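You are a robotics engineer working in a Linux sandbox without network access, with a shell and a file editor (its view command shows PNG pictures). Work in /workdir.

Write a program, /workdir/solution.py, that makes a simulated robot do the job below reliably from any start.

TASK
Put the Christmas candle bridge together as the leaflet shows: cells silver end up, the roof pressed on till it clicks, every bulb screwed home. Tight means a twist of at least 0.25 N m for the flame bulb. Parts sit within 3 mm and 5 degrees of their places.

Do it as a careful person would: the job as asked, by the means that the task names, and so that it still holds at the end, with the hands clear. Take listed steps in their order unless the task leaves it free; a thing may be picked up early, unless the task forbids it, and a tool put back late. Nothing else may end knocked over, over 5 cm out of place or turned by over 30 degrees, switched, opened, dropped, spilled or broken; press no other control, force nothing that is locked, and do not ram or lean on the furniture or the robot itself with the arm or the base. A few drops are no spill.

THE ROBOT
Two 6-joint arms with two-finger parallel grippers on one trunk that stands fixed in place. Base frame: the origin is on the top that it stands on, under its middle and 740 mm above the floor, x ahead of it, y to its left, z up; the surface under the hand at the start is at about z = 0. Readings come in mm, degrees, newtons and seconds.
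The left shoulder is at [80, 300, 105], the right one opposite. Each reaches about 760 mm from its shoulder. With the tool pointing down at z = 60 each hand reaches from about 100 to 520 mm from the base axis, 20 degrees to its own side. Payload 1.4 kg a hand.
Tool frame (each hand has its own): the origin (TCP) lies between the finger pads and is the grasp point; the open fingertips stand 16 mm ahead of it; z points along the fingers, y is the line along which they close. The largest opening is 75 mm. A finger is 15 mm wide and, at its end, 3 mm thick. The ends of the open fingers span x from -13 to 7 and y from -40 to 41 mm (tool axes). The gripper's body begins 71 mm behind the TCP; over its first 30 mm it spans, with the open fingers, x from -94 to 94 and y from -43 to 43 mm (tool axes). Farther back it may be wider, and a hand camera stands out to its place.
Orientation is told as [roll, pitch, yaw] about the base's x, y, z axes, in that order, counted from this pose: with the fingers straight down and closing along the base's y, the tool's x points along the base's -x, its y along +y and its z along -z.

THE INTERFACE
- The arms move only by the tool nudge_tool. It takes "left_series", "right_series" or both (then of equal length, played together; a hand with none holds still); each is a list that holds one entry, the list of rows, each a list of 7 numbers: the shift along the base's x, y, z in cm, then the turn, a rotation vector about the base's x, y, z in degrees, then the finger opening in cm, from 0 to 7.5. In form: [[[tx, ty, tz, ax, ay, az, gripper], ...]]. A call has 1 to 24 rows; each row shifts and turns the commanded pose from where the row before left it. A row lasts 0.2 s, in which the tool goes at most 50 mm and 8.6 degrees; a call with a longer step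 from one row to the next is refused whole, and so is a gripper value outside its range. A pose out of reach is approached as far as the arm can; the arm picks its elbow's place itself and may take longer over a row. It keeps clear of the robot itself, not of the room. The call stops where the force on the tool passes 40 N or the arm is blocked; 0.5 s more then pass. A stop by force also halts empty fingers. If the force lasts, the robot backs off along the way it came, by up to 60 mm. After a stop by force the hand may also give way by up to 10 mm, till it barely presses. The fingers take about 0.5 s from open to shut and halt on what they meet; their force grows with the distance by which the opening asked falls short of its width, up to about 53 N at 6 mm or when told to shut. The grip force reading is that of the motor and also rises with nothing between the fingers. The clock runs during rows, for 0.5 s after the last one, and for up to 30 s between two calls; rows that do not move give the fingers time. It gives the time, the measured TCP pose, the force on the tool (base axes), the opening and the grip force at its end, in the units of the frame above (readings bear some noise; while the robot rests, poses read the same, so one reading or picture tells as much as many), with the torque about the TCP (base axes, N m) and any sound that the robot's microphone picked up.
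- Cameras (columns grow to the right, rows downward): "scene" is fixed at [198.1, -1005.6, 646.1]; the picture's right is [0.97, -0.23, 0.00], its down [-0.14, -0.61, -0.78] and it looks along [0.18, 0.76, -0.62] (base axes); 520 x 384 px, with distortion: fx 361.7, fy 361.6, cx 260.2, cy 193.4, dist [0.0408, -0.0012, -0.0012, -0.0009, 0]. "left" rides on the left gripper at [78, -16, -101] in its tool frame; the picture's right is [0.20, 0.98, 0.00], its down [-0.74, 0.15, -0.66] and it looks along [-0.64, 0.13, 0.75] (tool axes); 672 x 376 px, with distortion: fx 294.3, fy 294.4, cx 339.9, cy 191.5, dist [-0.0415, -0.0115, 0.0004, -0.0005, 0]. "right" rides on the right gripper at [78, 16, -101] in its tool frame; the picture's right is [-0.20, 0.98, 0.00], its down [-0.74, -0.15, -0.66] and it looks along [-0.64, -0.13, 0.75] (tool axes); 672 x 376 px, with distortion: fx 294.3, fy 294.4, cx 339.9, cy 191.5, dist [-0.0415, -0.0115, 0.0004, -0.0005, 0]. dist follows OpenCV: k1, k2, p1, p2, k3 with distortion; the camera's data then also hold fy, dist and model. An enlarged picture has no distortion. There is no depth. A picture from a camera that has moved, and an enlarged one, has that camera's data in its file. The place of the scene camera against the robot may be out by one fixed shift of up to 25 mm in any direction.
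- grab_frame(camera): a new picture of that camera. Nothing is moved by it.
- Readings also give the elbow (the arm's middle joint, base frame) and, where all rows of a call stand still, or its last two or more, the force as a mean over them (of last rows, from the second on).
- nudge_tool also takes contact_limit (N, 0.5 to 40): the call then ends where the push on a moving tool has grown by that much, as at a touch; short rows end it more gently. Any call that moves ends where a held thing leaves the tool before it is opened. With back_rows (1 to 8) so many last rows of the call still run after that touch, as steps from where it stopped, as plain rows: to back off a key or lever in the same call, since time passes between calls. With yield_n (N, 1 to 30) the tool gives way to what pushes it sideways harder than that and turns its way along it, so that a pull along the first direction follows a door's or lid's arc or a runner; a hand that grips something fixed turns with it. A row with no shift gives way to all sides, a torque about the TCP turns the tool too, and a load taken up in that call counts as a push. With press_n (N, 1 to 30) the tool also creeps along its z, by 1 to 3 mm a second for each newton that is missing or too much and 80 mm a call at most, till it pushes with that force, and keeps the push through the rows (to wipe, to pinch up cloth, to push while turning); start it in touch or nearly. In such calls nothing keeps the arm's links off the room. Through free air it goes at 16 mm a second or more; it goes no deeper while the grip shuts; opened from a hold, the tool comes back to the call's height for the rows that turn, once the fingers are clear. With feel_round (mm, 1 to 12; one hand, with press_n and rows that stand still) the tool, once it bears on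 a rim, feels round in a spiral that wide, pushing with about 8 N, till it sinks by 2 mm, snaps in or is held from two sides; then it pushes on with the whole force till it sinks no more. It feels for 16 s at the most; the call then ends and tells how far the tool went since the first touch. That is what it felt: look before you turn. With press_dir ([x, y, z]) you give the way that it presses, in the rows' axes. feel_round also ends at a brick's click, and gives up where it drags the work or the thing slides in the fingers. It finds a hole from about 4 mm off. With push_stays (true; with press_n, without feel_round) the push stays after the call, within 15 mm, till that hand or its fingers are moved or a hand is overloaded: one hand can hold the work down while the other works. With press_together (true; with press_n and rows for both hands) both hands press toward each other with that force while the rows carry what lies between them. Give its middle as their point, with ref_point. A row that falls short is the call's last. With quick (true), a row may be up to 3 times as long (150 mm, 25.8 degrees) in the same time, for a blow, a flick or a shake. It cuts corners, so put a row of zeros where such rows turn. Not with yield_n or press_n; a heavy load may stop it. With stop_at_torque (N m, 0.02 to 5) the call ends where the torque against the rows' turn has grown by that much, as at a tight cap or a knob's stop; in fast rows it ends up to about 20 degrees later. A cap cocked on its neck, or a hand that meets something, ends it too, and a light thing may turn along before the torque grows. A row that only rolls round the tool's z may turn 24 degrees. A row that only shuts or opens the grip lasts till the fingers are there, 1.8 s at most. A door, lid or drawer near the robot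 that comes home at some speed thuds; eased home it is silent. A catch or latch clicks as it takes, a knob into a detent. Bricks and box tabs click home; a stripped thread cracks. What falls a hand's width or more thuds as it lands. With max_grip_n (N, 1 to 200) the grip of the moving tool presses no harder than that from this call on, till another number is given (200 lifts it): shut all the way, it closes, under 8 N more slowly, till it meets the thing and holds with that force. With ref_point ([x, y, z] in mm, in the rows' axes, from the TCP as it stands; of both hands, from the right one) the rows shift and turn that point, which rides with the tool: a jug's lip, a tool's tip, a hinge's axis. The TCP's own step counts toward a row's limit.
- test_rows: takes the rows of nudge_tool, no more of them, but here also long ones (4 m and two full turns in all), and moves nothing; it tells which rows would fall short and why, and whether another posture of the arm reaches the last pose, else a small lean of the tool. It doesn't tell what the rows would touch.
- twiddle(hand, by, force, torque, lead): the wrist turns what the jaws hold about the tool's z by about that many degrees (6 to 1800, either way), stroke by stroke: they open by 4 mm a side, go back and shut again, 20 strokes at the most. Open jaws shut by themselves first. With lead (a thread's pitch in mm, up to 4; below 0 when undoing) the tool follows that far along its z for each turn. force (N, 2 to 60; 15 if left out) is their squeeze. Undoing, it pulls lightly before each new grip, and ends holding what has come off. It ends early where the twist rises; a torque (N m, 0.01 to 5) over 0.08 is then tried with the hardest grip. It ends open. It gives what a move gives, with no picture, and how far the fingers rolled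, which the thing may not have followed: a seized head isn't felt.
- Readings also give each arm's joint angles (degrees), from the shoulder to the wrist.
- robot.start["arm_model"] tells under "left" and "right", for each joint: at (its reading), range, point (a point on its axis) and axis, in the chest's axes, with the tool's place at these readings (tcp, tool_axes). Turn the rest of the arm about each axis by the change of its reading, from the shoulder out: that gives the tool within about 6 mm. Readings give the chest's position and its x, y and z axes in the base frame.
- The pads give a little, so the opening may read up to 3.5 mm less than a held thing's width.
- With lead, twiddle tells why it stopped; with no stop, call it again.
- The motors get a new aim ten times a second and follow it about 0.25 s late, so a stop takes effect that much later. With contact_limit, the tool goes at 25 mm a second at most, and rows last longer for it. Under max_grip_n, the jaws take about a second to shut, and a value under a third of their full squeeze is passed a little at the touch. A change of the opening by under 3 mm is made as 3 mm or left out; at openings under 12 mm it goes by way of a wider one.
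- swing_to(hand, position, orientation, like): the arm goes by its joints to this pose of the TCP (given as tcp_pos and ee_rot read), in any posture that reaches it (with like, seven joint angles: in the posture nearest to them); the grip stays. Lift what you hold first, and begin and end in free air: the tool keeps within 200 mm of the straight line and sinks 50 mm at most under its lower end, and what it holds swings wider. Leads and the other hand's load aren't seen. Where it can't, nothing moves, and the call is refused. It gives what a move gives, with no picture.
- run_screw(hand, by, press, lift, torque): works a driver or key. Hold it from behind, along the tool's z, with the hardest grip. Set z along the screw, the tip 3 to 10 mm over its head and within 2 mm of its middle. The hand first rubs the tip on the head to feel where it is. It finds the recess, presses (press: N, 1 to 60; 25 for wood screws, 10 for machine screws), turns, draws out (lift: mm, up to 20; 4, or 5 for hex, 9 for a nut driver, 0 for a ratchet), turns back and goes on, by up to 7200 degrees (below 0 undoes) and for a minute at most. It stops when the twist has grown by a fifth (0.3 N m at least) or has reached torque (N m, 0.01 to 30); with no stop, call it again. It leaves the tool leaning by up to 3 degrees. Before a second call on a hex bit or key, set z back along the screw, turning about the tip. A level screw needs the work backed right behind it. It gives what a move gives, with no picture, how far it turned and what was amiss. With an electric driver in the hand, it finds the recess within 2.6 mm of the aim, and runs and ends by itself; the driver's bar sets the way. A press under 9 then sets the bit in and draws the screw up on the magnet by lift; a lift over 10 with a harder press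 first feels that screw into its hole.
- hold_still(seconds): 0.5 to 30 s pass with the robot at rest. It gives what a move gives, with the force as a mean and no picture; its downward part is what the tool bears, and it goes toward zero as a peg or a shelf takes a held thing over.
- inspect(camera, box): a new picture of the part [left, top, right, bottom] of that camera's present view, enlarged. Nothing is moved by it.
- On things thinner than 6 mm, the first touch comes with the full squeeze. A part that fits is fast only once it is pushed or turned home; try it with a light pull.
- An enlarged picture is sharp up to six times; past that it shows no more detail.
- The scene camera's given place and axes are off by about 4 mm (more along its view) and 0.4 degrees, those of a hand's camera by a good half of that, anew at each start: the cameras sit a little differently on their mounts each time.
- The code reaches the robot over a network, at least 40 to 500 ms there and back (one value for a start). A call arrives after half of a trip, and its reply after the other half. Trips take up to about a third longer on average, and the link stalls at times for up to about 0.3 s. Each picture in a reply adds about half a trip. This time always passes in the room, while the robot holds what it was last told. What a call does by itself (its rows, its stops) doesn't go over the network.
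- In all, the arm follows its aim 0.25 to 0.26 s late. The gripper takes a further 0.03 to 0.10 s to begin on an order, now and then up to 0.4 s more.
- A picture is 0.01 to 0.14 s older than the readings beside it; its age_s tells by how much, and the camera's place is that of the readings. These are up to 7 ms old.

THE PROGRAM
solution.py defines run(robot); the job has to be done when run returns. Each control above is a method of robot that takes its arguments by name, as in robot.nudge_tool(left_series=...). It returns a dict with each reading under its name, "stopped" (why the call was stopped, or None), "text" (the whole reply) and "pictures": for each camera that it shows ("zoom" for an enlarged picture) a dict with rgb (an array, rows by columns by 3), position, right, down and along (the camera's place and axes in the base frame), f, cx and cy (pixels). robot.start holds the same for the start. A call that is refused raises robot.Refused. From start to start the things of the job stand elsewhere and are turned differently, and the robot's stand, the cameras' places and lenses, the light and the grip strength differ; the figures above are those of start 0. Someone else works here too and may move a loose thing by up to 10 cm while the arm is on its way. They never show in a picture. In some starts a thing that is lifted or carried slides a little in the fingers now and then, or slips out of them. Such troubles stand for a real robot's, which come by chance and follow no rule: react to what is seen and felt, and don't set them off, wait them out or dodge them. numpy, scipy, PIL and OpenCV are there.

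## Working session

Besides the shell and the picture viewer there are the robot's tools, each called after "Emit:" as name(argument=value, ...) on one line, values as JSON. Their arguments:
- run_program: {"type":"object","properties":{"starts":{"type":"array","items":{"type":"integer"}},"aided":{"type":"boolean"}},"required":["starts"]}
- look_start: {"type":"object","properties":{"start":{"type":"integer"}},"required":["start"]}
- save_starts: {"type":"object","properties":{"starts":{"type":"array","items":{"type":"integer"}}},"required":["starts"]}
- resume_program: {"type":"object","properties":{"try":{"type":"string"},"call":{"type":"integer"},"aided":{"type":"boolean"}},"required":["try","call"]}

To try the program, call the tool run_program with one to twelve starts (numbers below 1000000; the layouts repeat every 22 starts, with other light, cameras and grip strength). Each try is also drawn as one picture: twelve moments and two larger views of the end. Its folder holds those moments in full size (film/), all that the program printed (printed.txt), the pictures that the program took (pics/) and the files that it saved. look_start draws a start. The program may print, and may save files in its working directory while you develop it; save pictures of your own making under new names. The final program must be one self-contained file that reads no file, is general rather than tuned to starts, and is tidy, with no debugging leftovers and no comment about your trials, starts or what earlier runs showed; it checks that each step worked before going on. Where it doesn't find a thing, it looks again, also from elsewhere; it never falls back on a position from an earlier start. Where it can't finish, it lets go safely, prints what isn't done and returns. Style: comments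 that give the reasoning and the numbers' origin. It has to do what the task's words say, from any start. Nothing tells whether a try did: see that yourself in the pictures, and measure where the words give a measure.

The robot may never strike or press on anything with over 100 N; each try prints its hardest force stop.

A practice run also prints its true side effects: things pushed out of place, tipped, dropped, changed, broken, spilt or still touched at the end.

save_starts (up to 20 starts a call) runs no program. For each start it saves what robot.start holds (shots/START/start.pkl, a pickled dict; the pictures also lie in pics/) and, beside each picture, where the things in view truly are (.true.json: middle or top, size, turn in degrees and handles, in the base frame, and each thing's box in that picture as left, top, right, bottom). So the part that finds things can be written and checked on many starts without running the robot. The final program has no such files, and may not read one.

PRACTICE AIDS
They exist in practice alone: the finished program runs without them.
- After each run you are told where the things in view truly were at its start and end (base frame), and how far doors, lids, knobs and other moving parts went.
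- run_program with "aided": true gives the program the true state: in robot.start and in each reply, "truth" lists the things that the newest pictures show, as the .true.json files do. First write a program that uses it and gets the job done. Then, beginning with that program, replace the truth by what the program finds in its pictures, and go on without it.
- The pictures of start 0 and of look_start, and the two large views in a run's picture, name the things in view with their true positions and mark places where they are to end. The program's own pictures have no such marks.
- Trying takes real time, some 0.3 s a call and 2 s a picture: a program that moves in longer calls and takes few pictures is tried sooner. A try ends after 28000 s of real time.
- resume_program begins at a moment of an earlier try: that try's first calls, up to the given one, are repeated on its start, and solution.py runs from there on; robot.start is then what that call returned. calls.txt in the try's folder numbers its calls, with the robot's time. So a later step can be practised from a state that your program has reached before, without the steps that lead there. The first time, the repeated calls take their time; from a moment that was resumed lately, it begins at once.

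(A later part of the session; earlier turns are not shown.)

View /tmp/o.png

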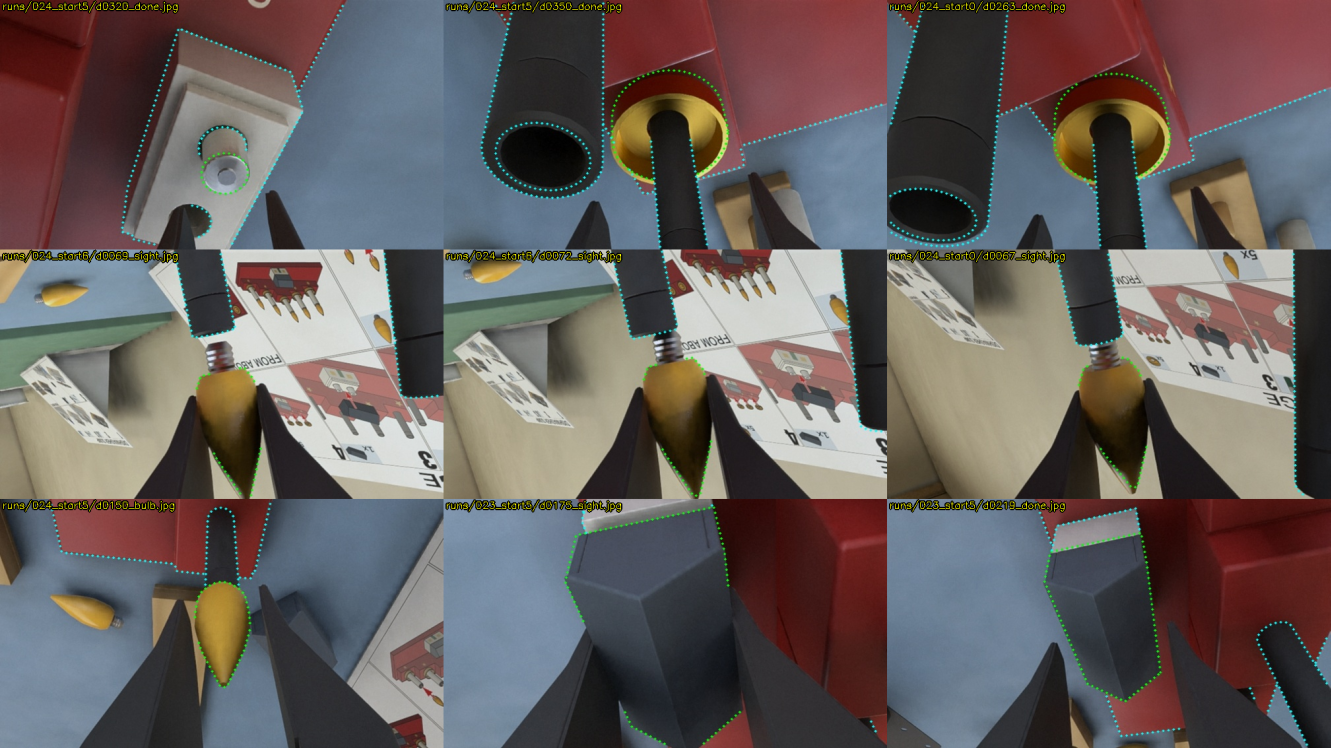

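```bash
cd /workdir && ls && wc -l src/*.py
```

```text
__pycache__
b.sh
build.sh
dev.py
kin.py
old
pics
py
runs
shapefit.py
shots
solution.py
src
start0
states
tmp
tools.py
truth.py
   179 src/a_base.py
   367 src/b_track.py
   106 src/c_things.py
   143 src/d_belief.py
   138 src/e_room.py
   183 src/f_move.py
   256 src/g_scene.py
   232 src/h_crew.py
   193 src/i_plan.py
   121 src/j_hand.py
    99 src/k_fit.py
  2017 total
```

```bash
cd /workdir && cat src/a_base.py src/b_track.py src/c_things.py
```

```text
import copy
import functools
import math

import cv2
import numpy as np
from scipy.spatial import ConvexHull
from scipy.spatial.transform import Rotation

cv2.setNumThreads(1)
HANDS = ("left", "right")
EX, EY, EZ = np.eye(3)
DEG = math.pi / 180


# ---------------------------------------------------------------- geometry (mm, radians)

def rot(v):
    """The rotation matrix of a rotation vector, or a stack of them."""
    v = np.asarray(v, float)
    return cv2.Rodrigues(v)[0] if v.ndim == 1 else Rotation.from_rotvec(v).as_matrix()


def rotvec(R):
    """The rotation vector of R; written out because OpenCV rounds tiny turns to nothing."""
    v = np.array([R[2, 1] - R[1, 2], R[0, 2] - R[2, 0], R[1, 0] - R[0, 1]]) / 2
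    s, c = np.linalg.norm(v), (np.trace(R) - 1) / 2
    if c < -0.9:
        return cv2.Rodrigues(np.ascontiguousarray(R))[0].ravel()
    return v * (math.atan2(s, c) / s if s > 1e-9 else 1.0)


def pose(p=(0, 0, 0), R=np.eye(3)):
    """A 4 x 4 pose, or a stack of them."""
    p = np.asarray(p, float)
    T = np.zeros(np.broadcast_shapes(p.shape[:-1], R.shape[:-2]) + (4, 4))
    T[..., :3, :3], T[..., :3, 3], T[..., 3, 3] = R, p, 1.0
    return T


def inv(T):
    R = np.swapaxes(T[..., :3, :3], -1, -2)
    return pose(-(R @ T[..., :3, 3:])[..., 0], R)


def apply(T, X):
    """Points carried by a pose; a stack of poses gives a stack of point sets."""
    X = np.asarray(X, float) @ np.swapaxes(T[..., :3, :3], -1, -2)
    return X + (T[:3, 3] if T.ndim == 2 else T[..., None, :3, 3])


def unit(v):
    v = np.asarray(v, float)
    return v / np.maximum(np.linalg.norm(v, axis=-1, keepdims=True), 1e-12)


def norm(v):
    return float(np.linalg.norm(v))


def cross(a, b):
    return a[..., [1, 2, 0]] * b[..., [2, 0, 1]] - a[..., [2, 0, 1]] * b[..., [1, 2, 0]]


def angle(a, b):
    return math.atan2(norm(cross(a, b)), float(np.dot(a, b)))


def wrap(a):
    return (a + math.pi) % (2 * math.pi) - math.pi


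def turn_between(a, b):
    """The smallest rotation that takes direction a to direction b."""
    n = cross(a, b)
    if norm(n) < 1e-9:
        n = cross(a, EX if abs(a[0]) < 0.9 else EY)
    return rot(unit(n) * angle(a, b))


def shifted(T, d):
    return pose(T[..., :3, 3] + d, T[..., :3, :3])


def turned(T, v, about):
    """T turned by the rotation vector v about a point."""
    return pose(about, rot(v)) @ shifted(T, -np.asarray(about))


def moved(T, step):
    """T shifted by step[:3] and turned about its own origin by step[3:]."""
    return pose(T[:3, 3] + step[:3], rot(step[3:]) @ T[:3, :3])


def gap(A, B):
    """The step that leads from pose A to pose B."""
    return np.concatenate([B[:3, 3] - A[:3, 3], rotvec(B[:3, :3] @ A[:3, :3].T)])


def on_table(x, y, yaw=0.0):
    return pose((x, y, 0), rot(EZ * yaw))


def yaw_of(T):
    return math.atan2(T[1, 0], T[0, 0])


DOWN = np.diag([-1.0, 1.0, -1.0])


def tool_axes(heading, lean=0.0):
    """Tool axes: the hand's camera looks toward `heading`, and the fingers lean that way from straight down."""
    return rot(np.multiply.outer(heading, EZ)) @ rot(np.multiply.outer(lean, -EY)) @ DOWN


def read_pose(reply, hand):
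    roll, pitch, yaw = np.radians(reply[hand + "_ee_rot"])
    return pose(reply[hand + "_tcp_pos"], rot(EZ * yaw) @ rot(EY * pitch) @ rot(EX * roll) @ DOWN)


# ---------------------------------------------------------------- kinematics

class Chain:
    """One arm's kinematics. The link lengths are those of robot.start["arm_model"] folded back to zero angles.

    Its third joint never moves and is left out. All methods also take stacks."""
    SHOULDER, UPPER, FORE, WRIST, REACH, OFFSET = 20.0, 264.0, (-60.0, 245.0), 74.0, 166.3, 44.0

    def __init__(self, start, hand):
        model = start["arm_model"][hand]
        self.sign = 1.0 if hand == "right" else -1.0
        self.foot = np.array([*model["point"][0][:2], start["chest position"][2]]).round()
        self.limits = np.radians(np.delete(np.array(model["range"], float), 2, axis=0))

    def frames(self, q):
        """The tool's pose, and a point on and the direction of each joint's axis."""
        s, q = self.sign, np.asarray(q)[..., None]
        q1, q2, q3, q4, q5, q6 = (q[..., k, :] for k in range(6))
        out, n = np.cos(q1) * EX + s * np.sin(q1) * EY, np.cos(q1) * EY - s * np.sin(q1) * EX

        def tipped(a):
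            return out * np.sin(a) + EZ * np.cos(a), out * np.cos(a) - EZ * np.sin(a)

        shoulder = self.foot + self.SHOULDER * out
        elbow = shoulder + self.UPPER * tipped(q2)[0]
        u, v = tipped(q2 + q3)
        wrist = elbow + self.FORE[1] * u + self.FORE[0] * v
        u, v = tipped(q2 + q3 + q4)
        centre = wrist + self.WRIST * u
        z = u * np.sin(q5) + s * n * np.cos(q5)
        w = cross(z, v)
        x, y = v * np.cos(q6) + s * w * np.sin(q6), w * np.cos(q6) - s * v * np.sin(q6)
        return (pose(centre + self.REACH * z + self.OFFSET * x, np.stack([x, y, z], -1)),
                np.stack([self.foot + 0 * n, shoulder, elbow, wrist, centre, centre], -2),
                np.stack([s * EZ + 0 * n, n, n, n, s * v, s * z], -2))

    def forward(self, q):
        return self.frames(q)[0]

    def inverse(self, T, strict=False):
        """Joint angles with the elbow up, limits unchecked. Out of reach they are the nearest, or NaN if `strict`."""
        s = self.sign
        x, y, z = (T[..., :3, k] for k in range(3))
        centre = T[..., :3, 3] - self.REACH * z - self.OFFSET * x - self.foot
        q1 = np.arctan2(centre[..., 1], centre[..., 0])
        c, d = np.cos(q1), np.sin(q1)
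        z_out, z_across = z[..., 0] * c + z[..., 1] * d, z[..., 1] * c - z[..., 0] * d
        pitch = np.arctan2(z_out, z[..., 2]) % (2 * math.pi)
        q5 = np.arctan2(np.hypot(z_out, z[..., 2]), s * z_across)
        r = np.hypot(centre[..., 0], centre[..., 1]) - self.WRIST * np.sin(pitch) - self.SHOULDER
        h = centre[..., 2] - self.WRIST * np.cos(pitch)
        fore = math.hypot(*self.FORE)
        bend = (r * r + h * h - self.UPPER ** 2 - fore ** 2) / (2 * self.UPPER * fore)
        bend = np.arccos(np.where(strict & (np.abs(bend) > 1), np.nan, bend.clip(-1, 1)))
        q2 = np.arctan2(r, h) - np.arctan2(fore * np.sin(bend), self.UPPER + fore * np.cos(bend))
        q3 = bend - math.atan2(*self.FORE)
        v = np.stack([c * np.cos(pitch), d * np.cos(pitch), -np.sin(pitch)], -1)
        q6 = s * np.arctan2(-(y * v).sum(-1), (x * v).sum(-1))
        return np.stack([s * q1, q2, q3, wrap(pitch - q2 - q3), q5, q6], -1)


# ---------------------------------------------------------------- shapes

class Solid:
    """A convex piece of a thing: corners for its outline, faces for what it hides."""

    def __init__(self, corners, colour=None, coarse=None):
        self.corners, self.colour = np.array(corners, float), colour
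        faces = ConvexHull(self.corners if coarse is None else coarse).equations
        self.faces = np.unique(faces.round(4), axis=0)
        self.centre = (self.corners.min(0) + self.corners.max(0)) / 2
        self.radius = np.linalg.norm(self.corners - self.centre, axis=1).max()

    def entry(self, eye, rays):
        """After how many of its own lengths each ray from the eye enters this solid; infinite if it passes by."""
        rate, room = rays @ self.faces[:, :3].T, -(self.faces[:, :3] @ eye + self.faces[:, 3])
        t = room / np.where(np.abs(rate) < 1e-9, 1e-9, rate)
        enter, leave = np.where(rate < 0, t, 0).max(1), np.where(rate >= 0, t, np.inf).min(1)
        return np.where(enter < leave, enter, np.inf)

    def hides(self, eye, X):
        """Which points lie behind this solid by more than 1 mm, seen from the eye."""
        return self.entry(eye, X - eye) < 1 - 1.0 / np.linalg.norm(X - eye, axis=1)

    def distance(self, X):
        """A lower bound of the points' distance from the solid; below zero inside."""
        return (X @ self.faces[:, :3].T + self.faces[:, 3]).max(-1)


class Rim:
    """The round mouth of a hole, seen from the side that `facing` points to along z."""

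    def __init__(self, centre, radius, colour, facing=1):
        self.centre, self.radius, self.colour, self.facing = np.array(centre, float), radius, colour, facing
        self.corners = ring(radius, 0, 32) + centre


def slab(lo, hi):
    """A box to keep clear of: its pose, half sizes and the radius of its upright edges."""
    lo, hi = np.array(lo, float), np.array(hi, float)
    return pose((lo + hi) / 2), (hi - lo) / 2 - (2, 2, 0), 2.0


def rod(radius, a, b):
    a, b = np.array(a, float), np.array(b, float)
    return pose((a + b) / 2, turn_between(EZ, b - a)), EZ * norm(b - a) / 2, radius


def ring(radius, z, n):
    a = np.arange(n) * 2 * math.pi / n
    return np.c_[radius * np.cos(a), radius * np.sin(a), np.full(n, float(z))]


def lathe(profile, colour=None, at=(0, 0, 0)):
    """A turned solid from (radius, z) pairs."""
    fine, coarse = (np.vstack([ring(r, z, n) for r, z in profile]) + at for n in (40, 12))
    return Solid(fine, colour, coarse)


def block(lo, hi, colour=None, bevel=0.0):
    lo, hi = np.array(lo, float), np.array(hi, float)
    signs = np.array([[i, j, k] for i in (-1, 1) for j in (-1, 1) for k in (-1, 1)])
    sharp = (lo + hi) / 2 + signs * (hi - lo) / 2
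    if not bevel:
        return Solid(sharp, colour)
    fan = np.array([unit([i, j, k]) for i in (0, 1) for j in (0, 1) for k in (0, 1) if i + j + k])
    return Solid(np.vstack([c + bevel * s * (fan - 1) for c, s in zip(sharp, signs)]), colour, sharp)


# ---------------------------------------------------------------- pictures

def feature(rgb, colour):
    """A measure that is higher on a thing of this colour than on what surrounds it; ratios, so light matters little."""
    r, g, b = rgb[..., 0] + 4, rgb[..., 1] + 4, rgb[..., 2] + 4
    if colour == "red":
        return np.clip((1 - np.maximum(g, b) / r - 0.3) / 0.3, 0, 1)
    if colour in ("dark", "slate"):
        return -np.log(np.maximum(np.maximum(r, g), b))
    if colour == "white":
        return np.log(np.minimum(np.minimum(r, g), b)) - 3 * np.clip(b / r - 1, 0, 0.3)
    if colour == "yellow":
        return np.clip((1 - b / g - 0.05) / 0.6, -0.2, 1)
    if colour == "wood":
        return np.clip((1 - b / g + 0.15) / 0.45, 0, 1)
    if colour == "green":
        return np.clip(1 - r / g, -0.8, 0.5) - np.log(b)  # a cell's shiny edges mirror the table, but darker
    return 0.7 * np.log(g) - np.clip(np.log(b / r) / 0.35, 0, 1)


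HAND_FOCUS, TABLE_BLUE = 294.3, np.array([107.0, 130.0, 151.0])


def balance(data):
    """Gains that take out a camera's cast and brightness; the bluest fifth of what is not dark is the table."""
    rgb = data["rgb"][::3, ::3].reshape(-1, 3) + 1.0
    rgb = rgb[rgb[:, 1] > 60]
    blue = np.log(rgb[:, 2] / rgb[:, 0])
    return TABLE_BLUE / np.median(rgb[np.abs(blue - np.percentile(blue, 85)) < 0.07], 0)


class Picture:
    """An undistorted picture; T is the camera's pose (right, down, along) as well as it is known."""
    maps = {}

    def __init__(self, data, gains=(1, 1, 1)):
        rgb = np.ascontiguousarray(data["rgb"])
        self.h, self.w = rgb.shape[:2]
        self.f, self.c = float(data["f"]), np.array([data["cx"], data["cy"]], float)
        if "dist" in data:
            key = (self.w, self.f, *self.c, *data["dist"])
            if key not in self.maps:
                K, flat = ([[self.f, 0, self.c[0]], [0, fy, self.c[1]], [0, 0, 1]] for fy in (data["fy"], self.f))
                self.maps[key] = cv2.initUndistortRectifyMap(np.array(K), np.array(data["dist"], float), None,
                                                             np.array(flat), (self.w, self.h), cv2.CV_32FC1)
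            rgb = cv2.remap(rgb, *self.maps[key], cv2.INTER_CUBIC, borderMode=cv2.BORDER_REPLICATE)
            self.c -= 0.64  # so that whole and enlarged pictures of one view lie on each other
        self.rgb, self.enlarged = rgb * np.array(gains, np.float32), "dist" not in data
        u, _, v = np.linalg.svd(np.array([data["right"], data["down"], data["along"]], float).T)
        self.given = pose(data["position"], u @ v)
        self.T = self.given
        self.covered = np.zeros((self.h, self.w), np.uint8)

    def pixels(self, C):
        return self.c + self.f * C[..., :2] / np.maximum(C[..., 2:], 1.0)

    def project(self, X):
        return self.pixels(apply(inv(self.T), X))

    def scale(self, X):
        """Pixels to a millimetre at the point X."""
        return self.f / max((X - self.T[:3, 3]) @ self.T[:3, 2], 0.5 * norm(X - self.T[:3, 3]), 1.0)

    def window(self, uv, half, scale):
        """A square part of this view to draw in, and the affine map that leads there."""
        view, corner = copy.copy(self), np.round(uv - half)
        view.f, view.c = self.f * scale, (self.c - corner) * scale
        view.w = view.h = int(2 * half * scale) + 1
        return view, np.c_[np.eye(2), -corner] * scale

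    def rays(self, uv):
        d = (np.asarray(uv, float) - self.c) / self.f
        return np.concatenate([d, np.ones_like(d[..., :1])], -1) @ self.T[:3, :3].T

    def on_level(self, uv, z):
        d = self.rays(uv)
        return self.T[:3, 3] + d * (z - self.T[2, 3]) / np.minimum(d[..., 2:], -1e-3)

    def shows(self, uv, border=3):
        """Which pixels lie in the picture and are not covered by the hand's own fingers."""
        u, v = np.round(uv[..., 0]).astype(int), np.round(uv[..., 1]).astype(int)
        ok = (u >= border) & (v >= border) & (u < self.w - border) & (v < self.h - border)
        return ok & (self.covered[np.clip(v, 0, self.h - 1), np.clip(u, 0, self.w - 1)] == 0)

    def outline(self, corners, T):
        """The outline of a convex solid at pose T, as points in the camera's axes; None if it is out of sight."""
        C = apply(inv(self.T) @ T, corners)
        near = 0.3 * np.linalg.norm(C, axis=1).min() + 1
        front = C[:, 2] > near
        if front.sum() < 3:
            return None
        if not front.all():
            a, b = C[front][::1 + front.sum() // 30, None], C[~front][None, ::1 + (~front).sum() // 30]
            cut = a + (b - a) * (a[..., 2:] - near) / (a[..., 2:] - b[..., 2:])
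            C = np.vstack([C[front], cut.reshape(-1, 3)])
        uv = self.pixels(C)
        if (uv.max(0) < 0).any() or (uv.min(0) > (self.w, self.h)).any():
            return None
        return C[cv2.convexHull(uv.astype(np.float32), returnPoints=False).ravel()]

    def paint(self, mask, solids, T, value=1, margin=0):
        for s in solids:
            C = self.outline(s.corners, T) if isinstance(s, Solid) else None
            if C is not None:
                uv = self.pixels(C).clip(-8e3, 8e3) + margin
                cv2.fillConvexPoly(mask, np.round(uv * 8).astype(np.int32), value, shift=3)
        return mask

    def blank(self):
        return np.zeros((self.h, self.w), np.uint8)

    def grown(self, mask, by):
        """The mask made wider by so many pixels of a whole picture, or narrower if that is below zero."""
< truncated lines 363-388 >
...ntre)[2] < 0.25:
            continue
        C = pic.outline(s.corners, T) if s.colour else None
        if C is None or len(C) < 3:
            continue
        uv = pic.pixels(C)
        if isinstance(s, Solid):
            polygons[k] = uv
        side = np.roll(uv, -1, 0) - uv
        length = np.linalg.norm(side, axis=1) + 1e-9
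        ends = np.cumsum(length)
        at = np.arange(spacing / 2, ends[-1], min(spacing, ends[-1] / 16))
        i = np.searchsorted(ends, at)
        j = (i + 1) % len(C)
        t = (1 - (ends[i] - at) / length[i])[:, None]
        t = t * C[i, 2:] / (t * C[i, 2:] + (1 - t) * C[j, 2:])
        P, n = C[i] + t * (C[j] - C[i]), np.c_[side[i, 1], -side[i, 0]] / length[i, None]
        p = pic.pixels(P)
        ok = pic.shows(p + 2 * n) & pic.shows(p - 2 * n)
        found.append((apply(to_thing, P[ok]), p[ok], n[ok], np.full(ok.sum(), k)))
    if not found:
        return np.zeros((0, 3)), np.zeros((0, 2)), np.zeros((0, 2)), np.zeros(0, int)
    X, uv, n, owner = (np.concatenate(a) for a in zip(*found))
    keep = np.ones(len(X), bool)
    # An outline in front of another piece of its own colour does not show.
    for colour in {pieces[k].colour for k in polygons}:
        same = [k for k in polygons if pieces[k].colour == colour]
        if len(same) > 1:
            mask = pic.blank()
            for k in same:
                cv2.fillConvexPoly(mask, np.round(polygons[k].clip(-8e3, 8e3) * 8).astype(np.int32), 1, shift=3)
            u, v = np.round(uv + 2.5 * n).astype(int).clip(0, (pic.w - 1, pic.h - 1)).T
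            keep &= ~(np.isin(owner, same) & (mask[v, u] > 0))
    for solids, S in [(pieces, T), *others]:
        M = inv(S) @ T
        e, Y = apply(M, eye), apply(M, X)
        rays = (Y - e) / np.linalg.norm(Y - e, axis=1)[:, None]
        for k, s in enumerate(solids):
            if isinstance(s, Solid):
                d = s.centre - e
                near = keep & (d @ d - (rays @ d) ** 2 < s.radius ** 2)
                if solids is pieces:
                    near &= owner != k
                if near.any():
                    keep[near] = ~s.hides(e, Y[near])
    return X[keep], uv[keep], n[keep], owner[keep]


def find_edges(pic, uv, n, colours, reach):
    """For each point, how far along its normal the colour's edge lies, and whether one was found."""
    steps = np.arange(-reach - 3, reach + 4)
    at = (uv[:, None] + steps[None, :, None] * n[:, None]).astype(np.float32)
    along = np.c_[-n[:, 1], n[:, 0]].astype(np.float32)[:, None]
    rgb = sum(cv2.remap(pic.rgb, at + k * along, None, cv2.INTER_LINEAR, borderMode=cv2.BORDER_REPLICATE)
              for k in (-1, 0, 1)) / 3
    F = np.zeros(rgb.shape[:2], np.float32)
    for colour in set(colours):
        rows = colours == colour
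        F[rows] = feature(rgb[rows], colour)

    def drop(values):
        return (values[:, 1:-5] + values[:, 2:-4] - values[:, 4:-2] - values[:, 5:-1]) / 2

    fall = np.minimum(drop(F), 0.9) + 0.05 * (F[:, 2:-4] - F[:, 4:-2])
    # From close by any sharp step will do for an edge; so too for the roof, which may be lighter than its own shadow.
    if pic.enlarged or "slate" in colours:
        change = np.linalg.norm(drop(np.log(rgb + 4)), axis=-1)
        fall = np.maximum(fall, np.minimum(2.2 * change, 0.17 + 0.3 * change))
    fall = fall * pic.shows(at[:, 5:-1]) * pic.shows(at[:, 1:-5])
    best = np.argmax(fall * (1 - 0.5 * (steps[3:-3] / (reach + 1)) ** 2), 1)
    rows = np.arange(len(uv))
    # The share of the inner colour in the pixels across the edge places it to a fraction of a pixel.
    window = rgb[rows[:, None], best[:, None] + np.arange(7)]
    inner, outer = window[:, :2].mean(1), window[:, 5:].mean(1)
    step = inner - outer
    share = np.einsum("nkc,nc->nk", window[:, 1:6] - outer[:, None], step) / ((step * step).sum(1)[:, None] + 1e-3)
    good = (fall[rows, best] > 0.17) & (np.linalg.norm(step, axis=1) > 7)
    return best - reach - 2.5 + share.clip(-0.1, 1.1).sum(1), good


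class Fit:
    """A fitted pose: info is the inverse covariance of (shift, turn about the thing's origin) in base axes."""

    def __init__(self, T, info, hits, total):
        self.T, self.info, self.hits, self.total = T, info, hits, total
        self.share = hits / max(total, 1)


def fit_edges(views, pieces, T, doubt, reaches, begin=None):
    """Move a model until its edges lie on those in the pictures.

    views holds (picture, what else stands in it); doubt is the covariance of the pose given; reaches are the search
    widths, from coarse to fine. Their unit is a pixel, or 0.2 mm if that is more: the models are no better."""
    start, prior, T = T, np.linalg.inv(doubt), T if begin is None else begin
    names = np.array([str(s.colour) for s in pieces])
    info, hits, total = np.zeros((6, 6)), 0, 0
    for reach in reaches:
        J, miss, total = [], [], 0
        for pic, others in views:
            grain = max(1.0, 0.2 * pic.scale(T[:3, 3]))
            X, uv, n, owner = edge_points(pic, pieces, T, others, 4 * grain)
            total += len(X)
            if len(X) == 0:
                continue
            d, good = find_edges(pic, uv, n, names[owner], round(reach * grain))
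            arm = X[good] @ T[:3, :3].T
            C = apply(inv(pic.T), arm + T[:3, 3])
            g = np.c_[n[good], -(n[good] * C[:, :2]).sum(1) / C[:, 2]] * pic.f / C[:, 2:] @ pic.T[:3, :3].T
            J.append(np.c_[g / grain, cross(arm, g) / grain, np.ones(len(g))])
            miss.append(d[good] / grain)
        if sum(len(m) for m in miss) < 6:
            return Fit(T, np.zeros((6, 6)), 0, total)
        J, miss = np.vstack(J), np.concatenate(miss)
        away = gap(start, T)
        move = np.zeros(7)
        for scale in np.geomspace(reach, max(0.2 * reach, 0.7), 5):
            r = miss - J @ move
            # Neighbouring edge points share their errors, so many count for little more than twenty.
            w = 1 / (1 + (r / scale) ** 2) ** 2 / max(0.5, 0.1 * reach) ** 2 / (1 + len(r) / 20)
            # The seventh unknown lets blur move all edges in or out by half a unit, which is then not taken for depth.
            full = (J * w[:, None]).T @ J + np.diag([0] * 6 + [1 / 0.5 ** 2])
            move = np.linalg.solve(full + np.pad(prior, (0, 1)), J.T @ (w * miss) - np.r_[prior @ away, 0])
        info = full[:6, :6] - np.outer(full[:6, 6], full[6, :6]) / full[6, 6]
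        T = moved(T, move[:6])
        hits = int((np.abs(miss - J @ move) < 1.3).sum())
    return Fit(T, info, hits, total)


def match_outline(pic, kind, votes, uv, extent):
    """Resting poses within `extent` pixels of uv whose outline suits the votes (1 for, -1 against), with scores up to 1.

    The best of each rest and half turn is given, best first."""
    size = kind.radius * pic.scale(pic.on_level(uv, 20))
    view, warp = pic.window(uv, 1.5 * size + extent, min(1.0, (14 + kind.radius / 6) / size))
    field = cv2.warpAffine(votes, warp, (view.w, view.h))
    trim = [s for s in kind.pieces if s.colour != kind.pieces[0].colour and s.centre[2] > kind.pieces[0].centre[2]]
    best = {}
    for k, (rest, period) in enumerate(kind.rests):
        centre = apply(rest, kind.pieces[0].centre)
        X = pic.on_level(uv, centre[2])
        for yaw in np.arange(0, period + 1e-3 * (period == 0), min(15 * DEG, 20 / kind.radius)):
            T = pose(X, rot(EZ * yaw)) @ shifted(rest, -centre)
            inner = view.paint(view.paint(view.blank(), kind.body, T), trim, T, 0)
            outer = cv2.dilate(inner, np.ones((3, 3), np.uint8), iterations=3)
            if inner.sum() < 8:
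                continue
            u, v, w, h = cv2.boundingRect(outer)
            outer -= cv2.dilate(inner, np.ones((3, 3), np.uint8))
            stencil = (inner / inner.sum() - outer / max(outer.sum(), 1)).astype(np.float32)[v:v + h, u:u + w] / 2
            _, score, _, corner = cv2.minMaxLoc(cv2.matchTemplate(field, stencil, cv2.TM_CCORR))
            if score > best.get((k, yaw // math.pi), (0, 0))[1]:
                best[k, yaw // math.pi] = shifted(T, view.on_level(view.project(X) + corner - (u, v), centre[2]) - X), score
    return sorted(best.values(), key=lambda match: -match[1])


def spread(shift, turn, R=np.eye(3)):
    """The covariance of a pose from standard errors (mm, degrees) along the axes R."""
    B = np.kron(np.eye(2), R)
    return B @ np.diag(np.r_[np.ones(3) * shift, np.ones(3) * turn * DEG] ** 2) @ B.T


# ---------------------------------------------------------------- the things (sizes fitted to enlarged pictures, mm)

class Kind:
    """A kind of thing, with its origin in the middle of its foot and z up its axis.

    pieces are what it shows, prisms what it takes up, and shade its colour class. Each rest is a way that it can lie
    on the table: a pose, and the turn about the upright after which it looks the same again (0: it is round)."""

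    def __init__(self, name, count, shade, pieces, prisms, rests, width=0.0):
        self.name, self.count, self.shade, self.pieces, self.prisms = name, count, shade, pieces, prisms
        self.rests, self.width, self.seats = rests, width, ()
        self.body = [s for s in pieces if s.colour in (pieces[0].colour, "silver")]
        corners = np.vstack([s.corners for s in pieces])
        self.low, self.high = corners.min(0), corners.max(0)
        self.centre, self.radius = (self.low + self.high) / 2, norm(self.high - self.low) / 2
        rng, body = np.random.default_rng(0), pieces[0]
        self.face = np.prod(np.sort(np.ptp(body.corners, axis=0))[1:])
        a, b = body.corners[rng.integers(len(body.corners), size=(2, 48))]
        self.inside = body.centre + 0.85 * (a + rng.random((48, 1)) * (b - a) - body.centre)

    def balls_at(self, T):
        """Balls that fill it out when it is carried at the pose T."""
        size = self.high - self.low
        r = size.min() / 2
        counts = np.ceil((size - 2 * r) / r - 0.1).astype(int) + 1
        X = np.stack(np.meshgrid(*map(np.linspace, self.low + r, self.high - r, counts)), -1).reshape(-1, 3)
        if self.rests[0][1] == 0 and size[0] > size[2]:
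            X = ring(size[0] / 2 - r, r, 12)
        return np.c_[apply(T, X), np.full(len(X), r * 1.1)]


def lying(radius):
    return pose((0, 0, radius), rot(EY * math.pi / 2))


def holder(name, half, height, seats, more, prisms=()):
    lo, hi = (-half[0], -half[1], 0), (*half, height)
    kind = Kind(name, 1, "wood", [block(lo, hi, "wood", 1), *more], [slab(lo, hi), *prisms], [(pose(), math.pi)])
    kind.seats = seats
    return kind


# The bridge's axes: origin on the table under the middle post, x away from the cottage, y along the row.
STEPS = [np.array([0.0, 72.0 * k, 86.9 - 24.0 * abs(k)]) for k in range(-2, 3)]
POST, PLATE_TOP, EAVES, LIP = 65.9, 16.7, 44.3, 50.9
COTTAGE = np.array([-69.8, 0, 0])
CELL_HOLES = [COTTAGE + (0, y, LIP) for y in (-16, 16)]

RED_PARTS = [block((-97, -189, 0), (29, 189, PLATE_TOP), "red", 1.5)] + [
    block((-23.3, y - 35.4, 13), (23.3, y + 35.4, z), "red", 1.5) for _, y, z in STEPS]
WHITE_PARTS = [block(COTTAGE + (-20.8, -33.9, PLATE_TOP), COTTAGE + (20.8, 33.9, EAVES), "white"),
               block(COTTAGE + (-17.4, -30.2, EAVES), COTTAGE + (17.4, 30.2, LIP), "white")]
BRIDGE = Kind("bridge", 1, "red",
              RED_PARTS + WHITE_PARTS + [lathe([(7, 0), (7, POST)], "dark", s) for s in STEPS]
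              + [Rim(s + EZ * POST, 5.5, "dark") for s in STEPS] + [Rim(c, 7.6, "dark") for c in CELL_HOLES],
              [slab(s.corners.min(0), s.corners.max(0)) for s in RED_PARTS + WHITE_PARTS]
              + [rod(7, s, s + EZ * POST) for s in STEPS], [(pose(), 2 * math.pi)])

CELL = Kind("cell", 2, "cell", [lathe([(6.75, 0), (6.75, 33.4)], "green"), lathe([(6.95, 33.4), (6.95, 47.5)]),
                                lathe([(6.95, 47.5), (6.95, 48.3)], "silver")],
            [rod(7, (0, 0, 0), (0, 0, 50))], [(pose(), 0), (lying(7), 2 * math.pi)], 14)
ROOF = Kind("roof", 1, "dark",
            [Solid([(x, y, z) for x, z in ((-21.2, 0), (21.2, 0), (-21.2, 24.3), (21.2, 24.3), (0, 40.7))
                    for y in (-34.2, 34.2)], "slate")],
            [slab((-21.2, -34.2, 0), (21.2, 34.2, 29)), slab((-13, -34.2, 0), (13, 34.2, 41))], [(pose(), math.pi)], 42)
DISH = Kind("dish", 5, "warm", [lathe([(20.65, 0), (20.65, 10.8)], "yellow")], [rod(21, (0, 0, 0), (0, 0, 12))],
            [(pose(), 0)], 42)
SLEEVE = Kind("sleeve", 5, "white",
              [lathe([(10.8, 0), (10.8, 61.2)], "white"), Rim((0, 0, 61.2), 7.7, "dark"), Rim((0, 0, 0), 7.7, "dark", -1)],
              [rod(11, (0, 0, 0), (0, 0, 62))], [(pose(), 0), (lying(11), math.pi)], 22)
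BULB = Kind("bulb", 5, "warm",
            [lathe([(7.3, 9.6), (9.7, 13.8), (10.3, 20), (10.3, 27.7), (7.8, 37.6), (1.3, 54)], "yellow"),
             lathe([(4.4, 0.5), (4.4, 9.6)])],
            [rod(4.5, (0, 0, 0), (0, 0, 54)), rod(10.4, (0, 0, 10), (0, 0, 33)), rod(8.5, (0, 0, 33), (0, 0, 44))],
            [(lying(10.3), 2 * math.pi)], 21)
PARTS = (CELL, ROOF, DISH, SLEEVE, BULB)

ROW = 47.8 * np.arange(-2, 3)
HOLDERS = (holder("bulb strip", (22, 119), 17.8, [(BULB, (0, y, 9)) for y in ROW], [Rim((0, y, 17.8), 4.9, "dark") for y in ROW]),
           holder("peg strip", (21.4, 119), 11.8, [(SLEEVE, (0, y, 12)) for y in ROW],
                  [lathe([(6.4, 11.8), (6.4, 33.1)], "wood", (0, y, 0)) for y in ROW], [rod(6.5, (0, y, 0), (0, y, 33.5)) for y in ROW]),
           holder("cell block", (19.9, 42), 22.1, [(CELL, (0, y, 5)) for y in (-21, 21)],
                  [Rim((0, y, 22.1), 7.7, "dark") for y in (-21, 21)]))

# The leaflet stands like a tent; its origin is in the middle of the front edge. Sizes include 8 mm to spare.
LEAFLET = Kind("leaflet", 1, "white", [Solid([(x, y, z) for x, z in ((-8, 0), (148, 273), (160, 273), (260, 0))
                                             for y in (-221, 221)])],
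               [(pose((0, 0, 0), rot(EY * 30 * DEG)) @ T, half, r) for T, half, r in [slab((-7, -221, -10), (60, 221, 312))]]
               + [slab((120, -221, 0), (260, 221, 200))], [(pose(), 2 * math.pi)])
TABLE = np.array([(-470, -690), (350, 690)])  # in the bridge's axes; a wall stands behind its far edge

# A finger's sections: z, the x of its two edges, and the y of its two faces counted from the pad.
FINGER = np.array([(16, 6.5, -5.6, -0.1, 2.9), (-10.1, 7, -27.3, 0.5, 6.8), (-53.9, 8, -55.3, 2.8, 24), (-70, 8.4, -72, 2, 24)])
LINK = Kind("stretch of an arm", 0, None, [lathe([(30, -42), (46, -15), (46, 15), (30, 42)])], [], [])
CARRIAGE = [block((-94, -46, -100), (16, 46, -66))]


def fingers(opening):
    pieces = []
    for side in (-1, 1):
        cuts = [[(x, side * (opening / 2 + y), z) for x in (near, far) for y in (inner, outer)]
                for z, near, far, inner, outer in FINGER]
        pieces += [Solid(cuts[0] + cuts[1], "dark"), Solid(cuts[1] + cuts[2] + cuts[3], "dark")]
    return pieces
```

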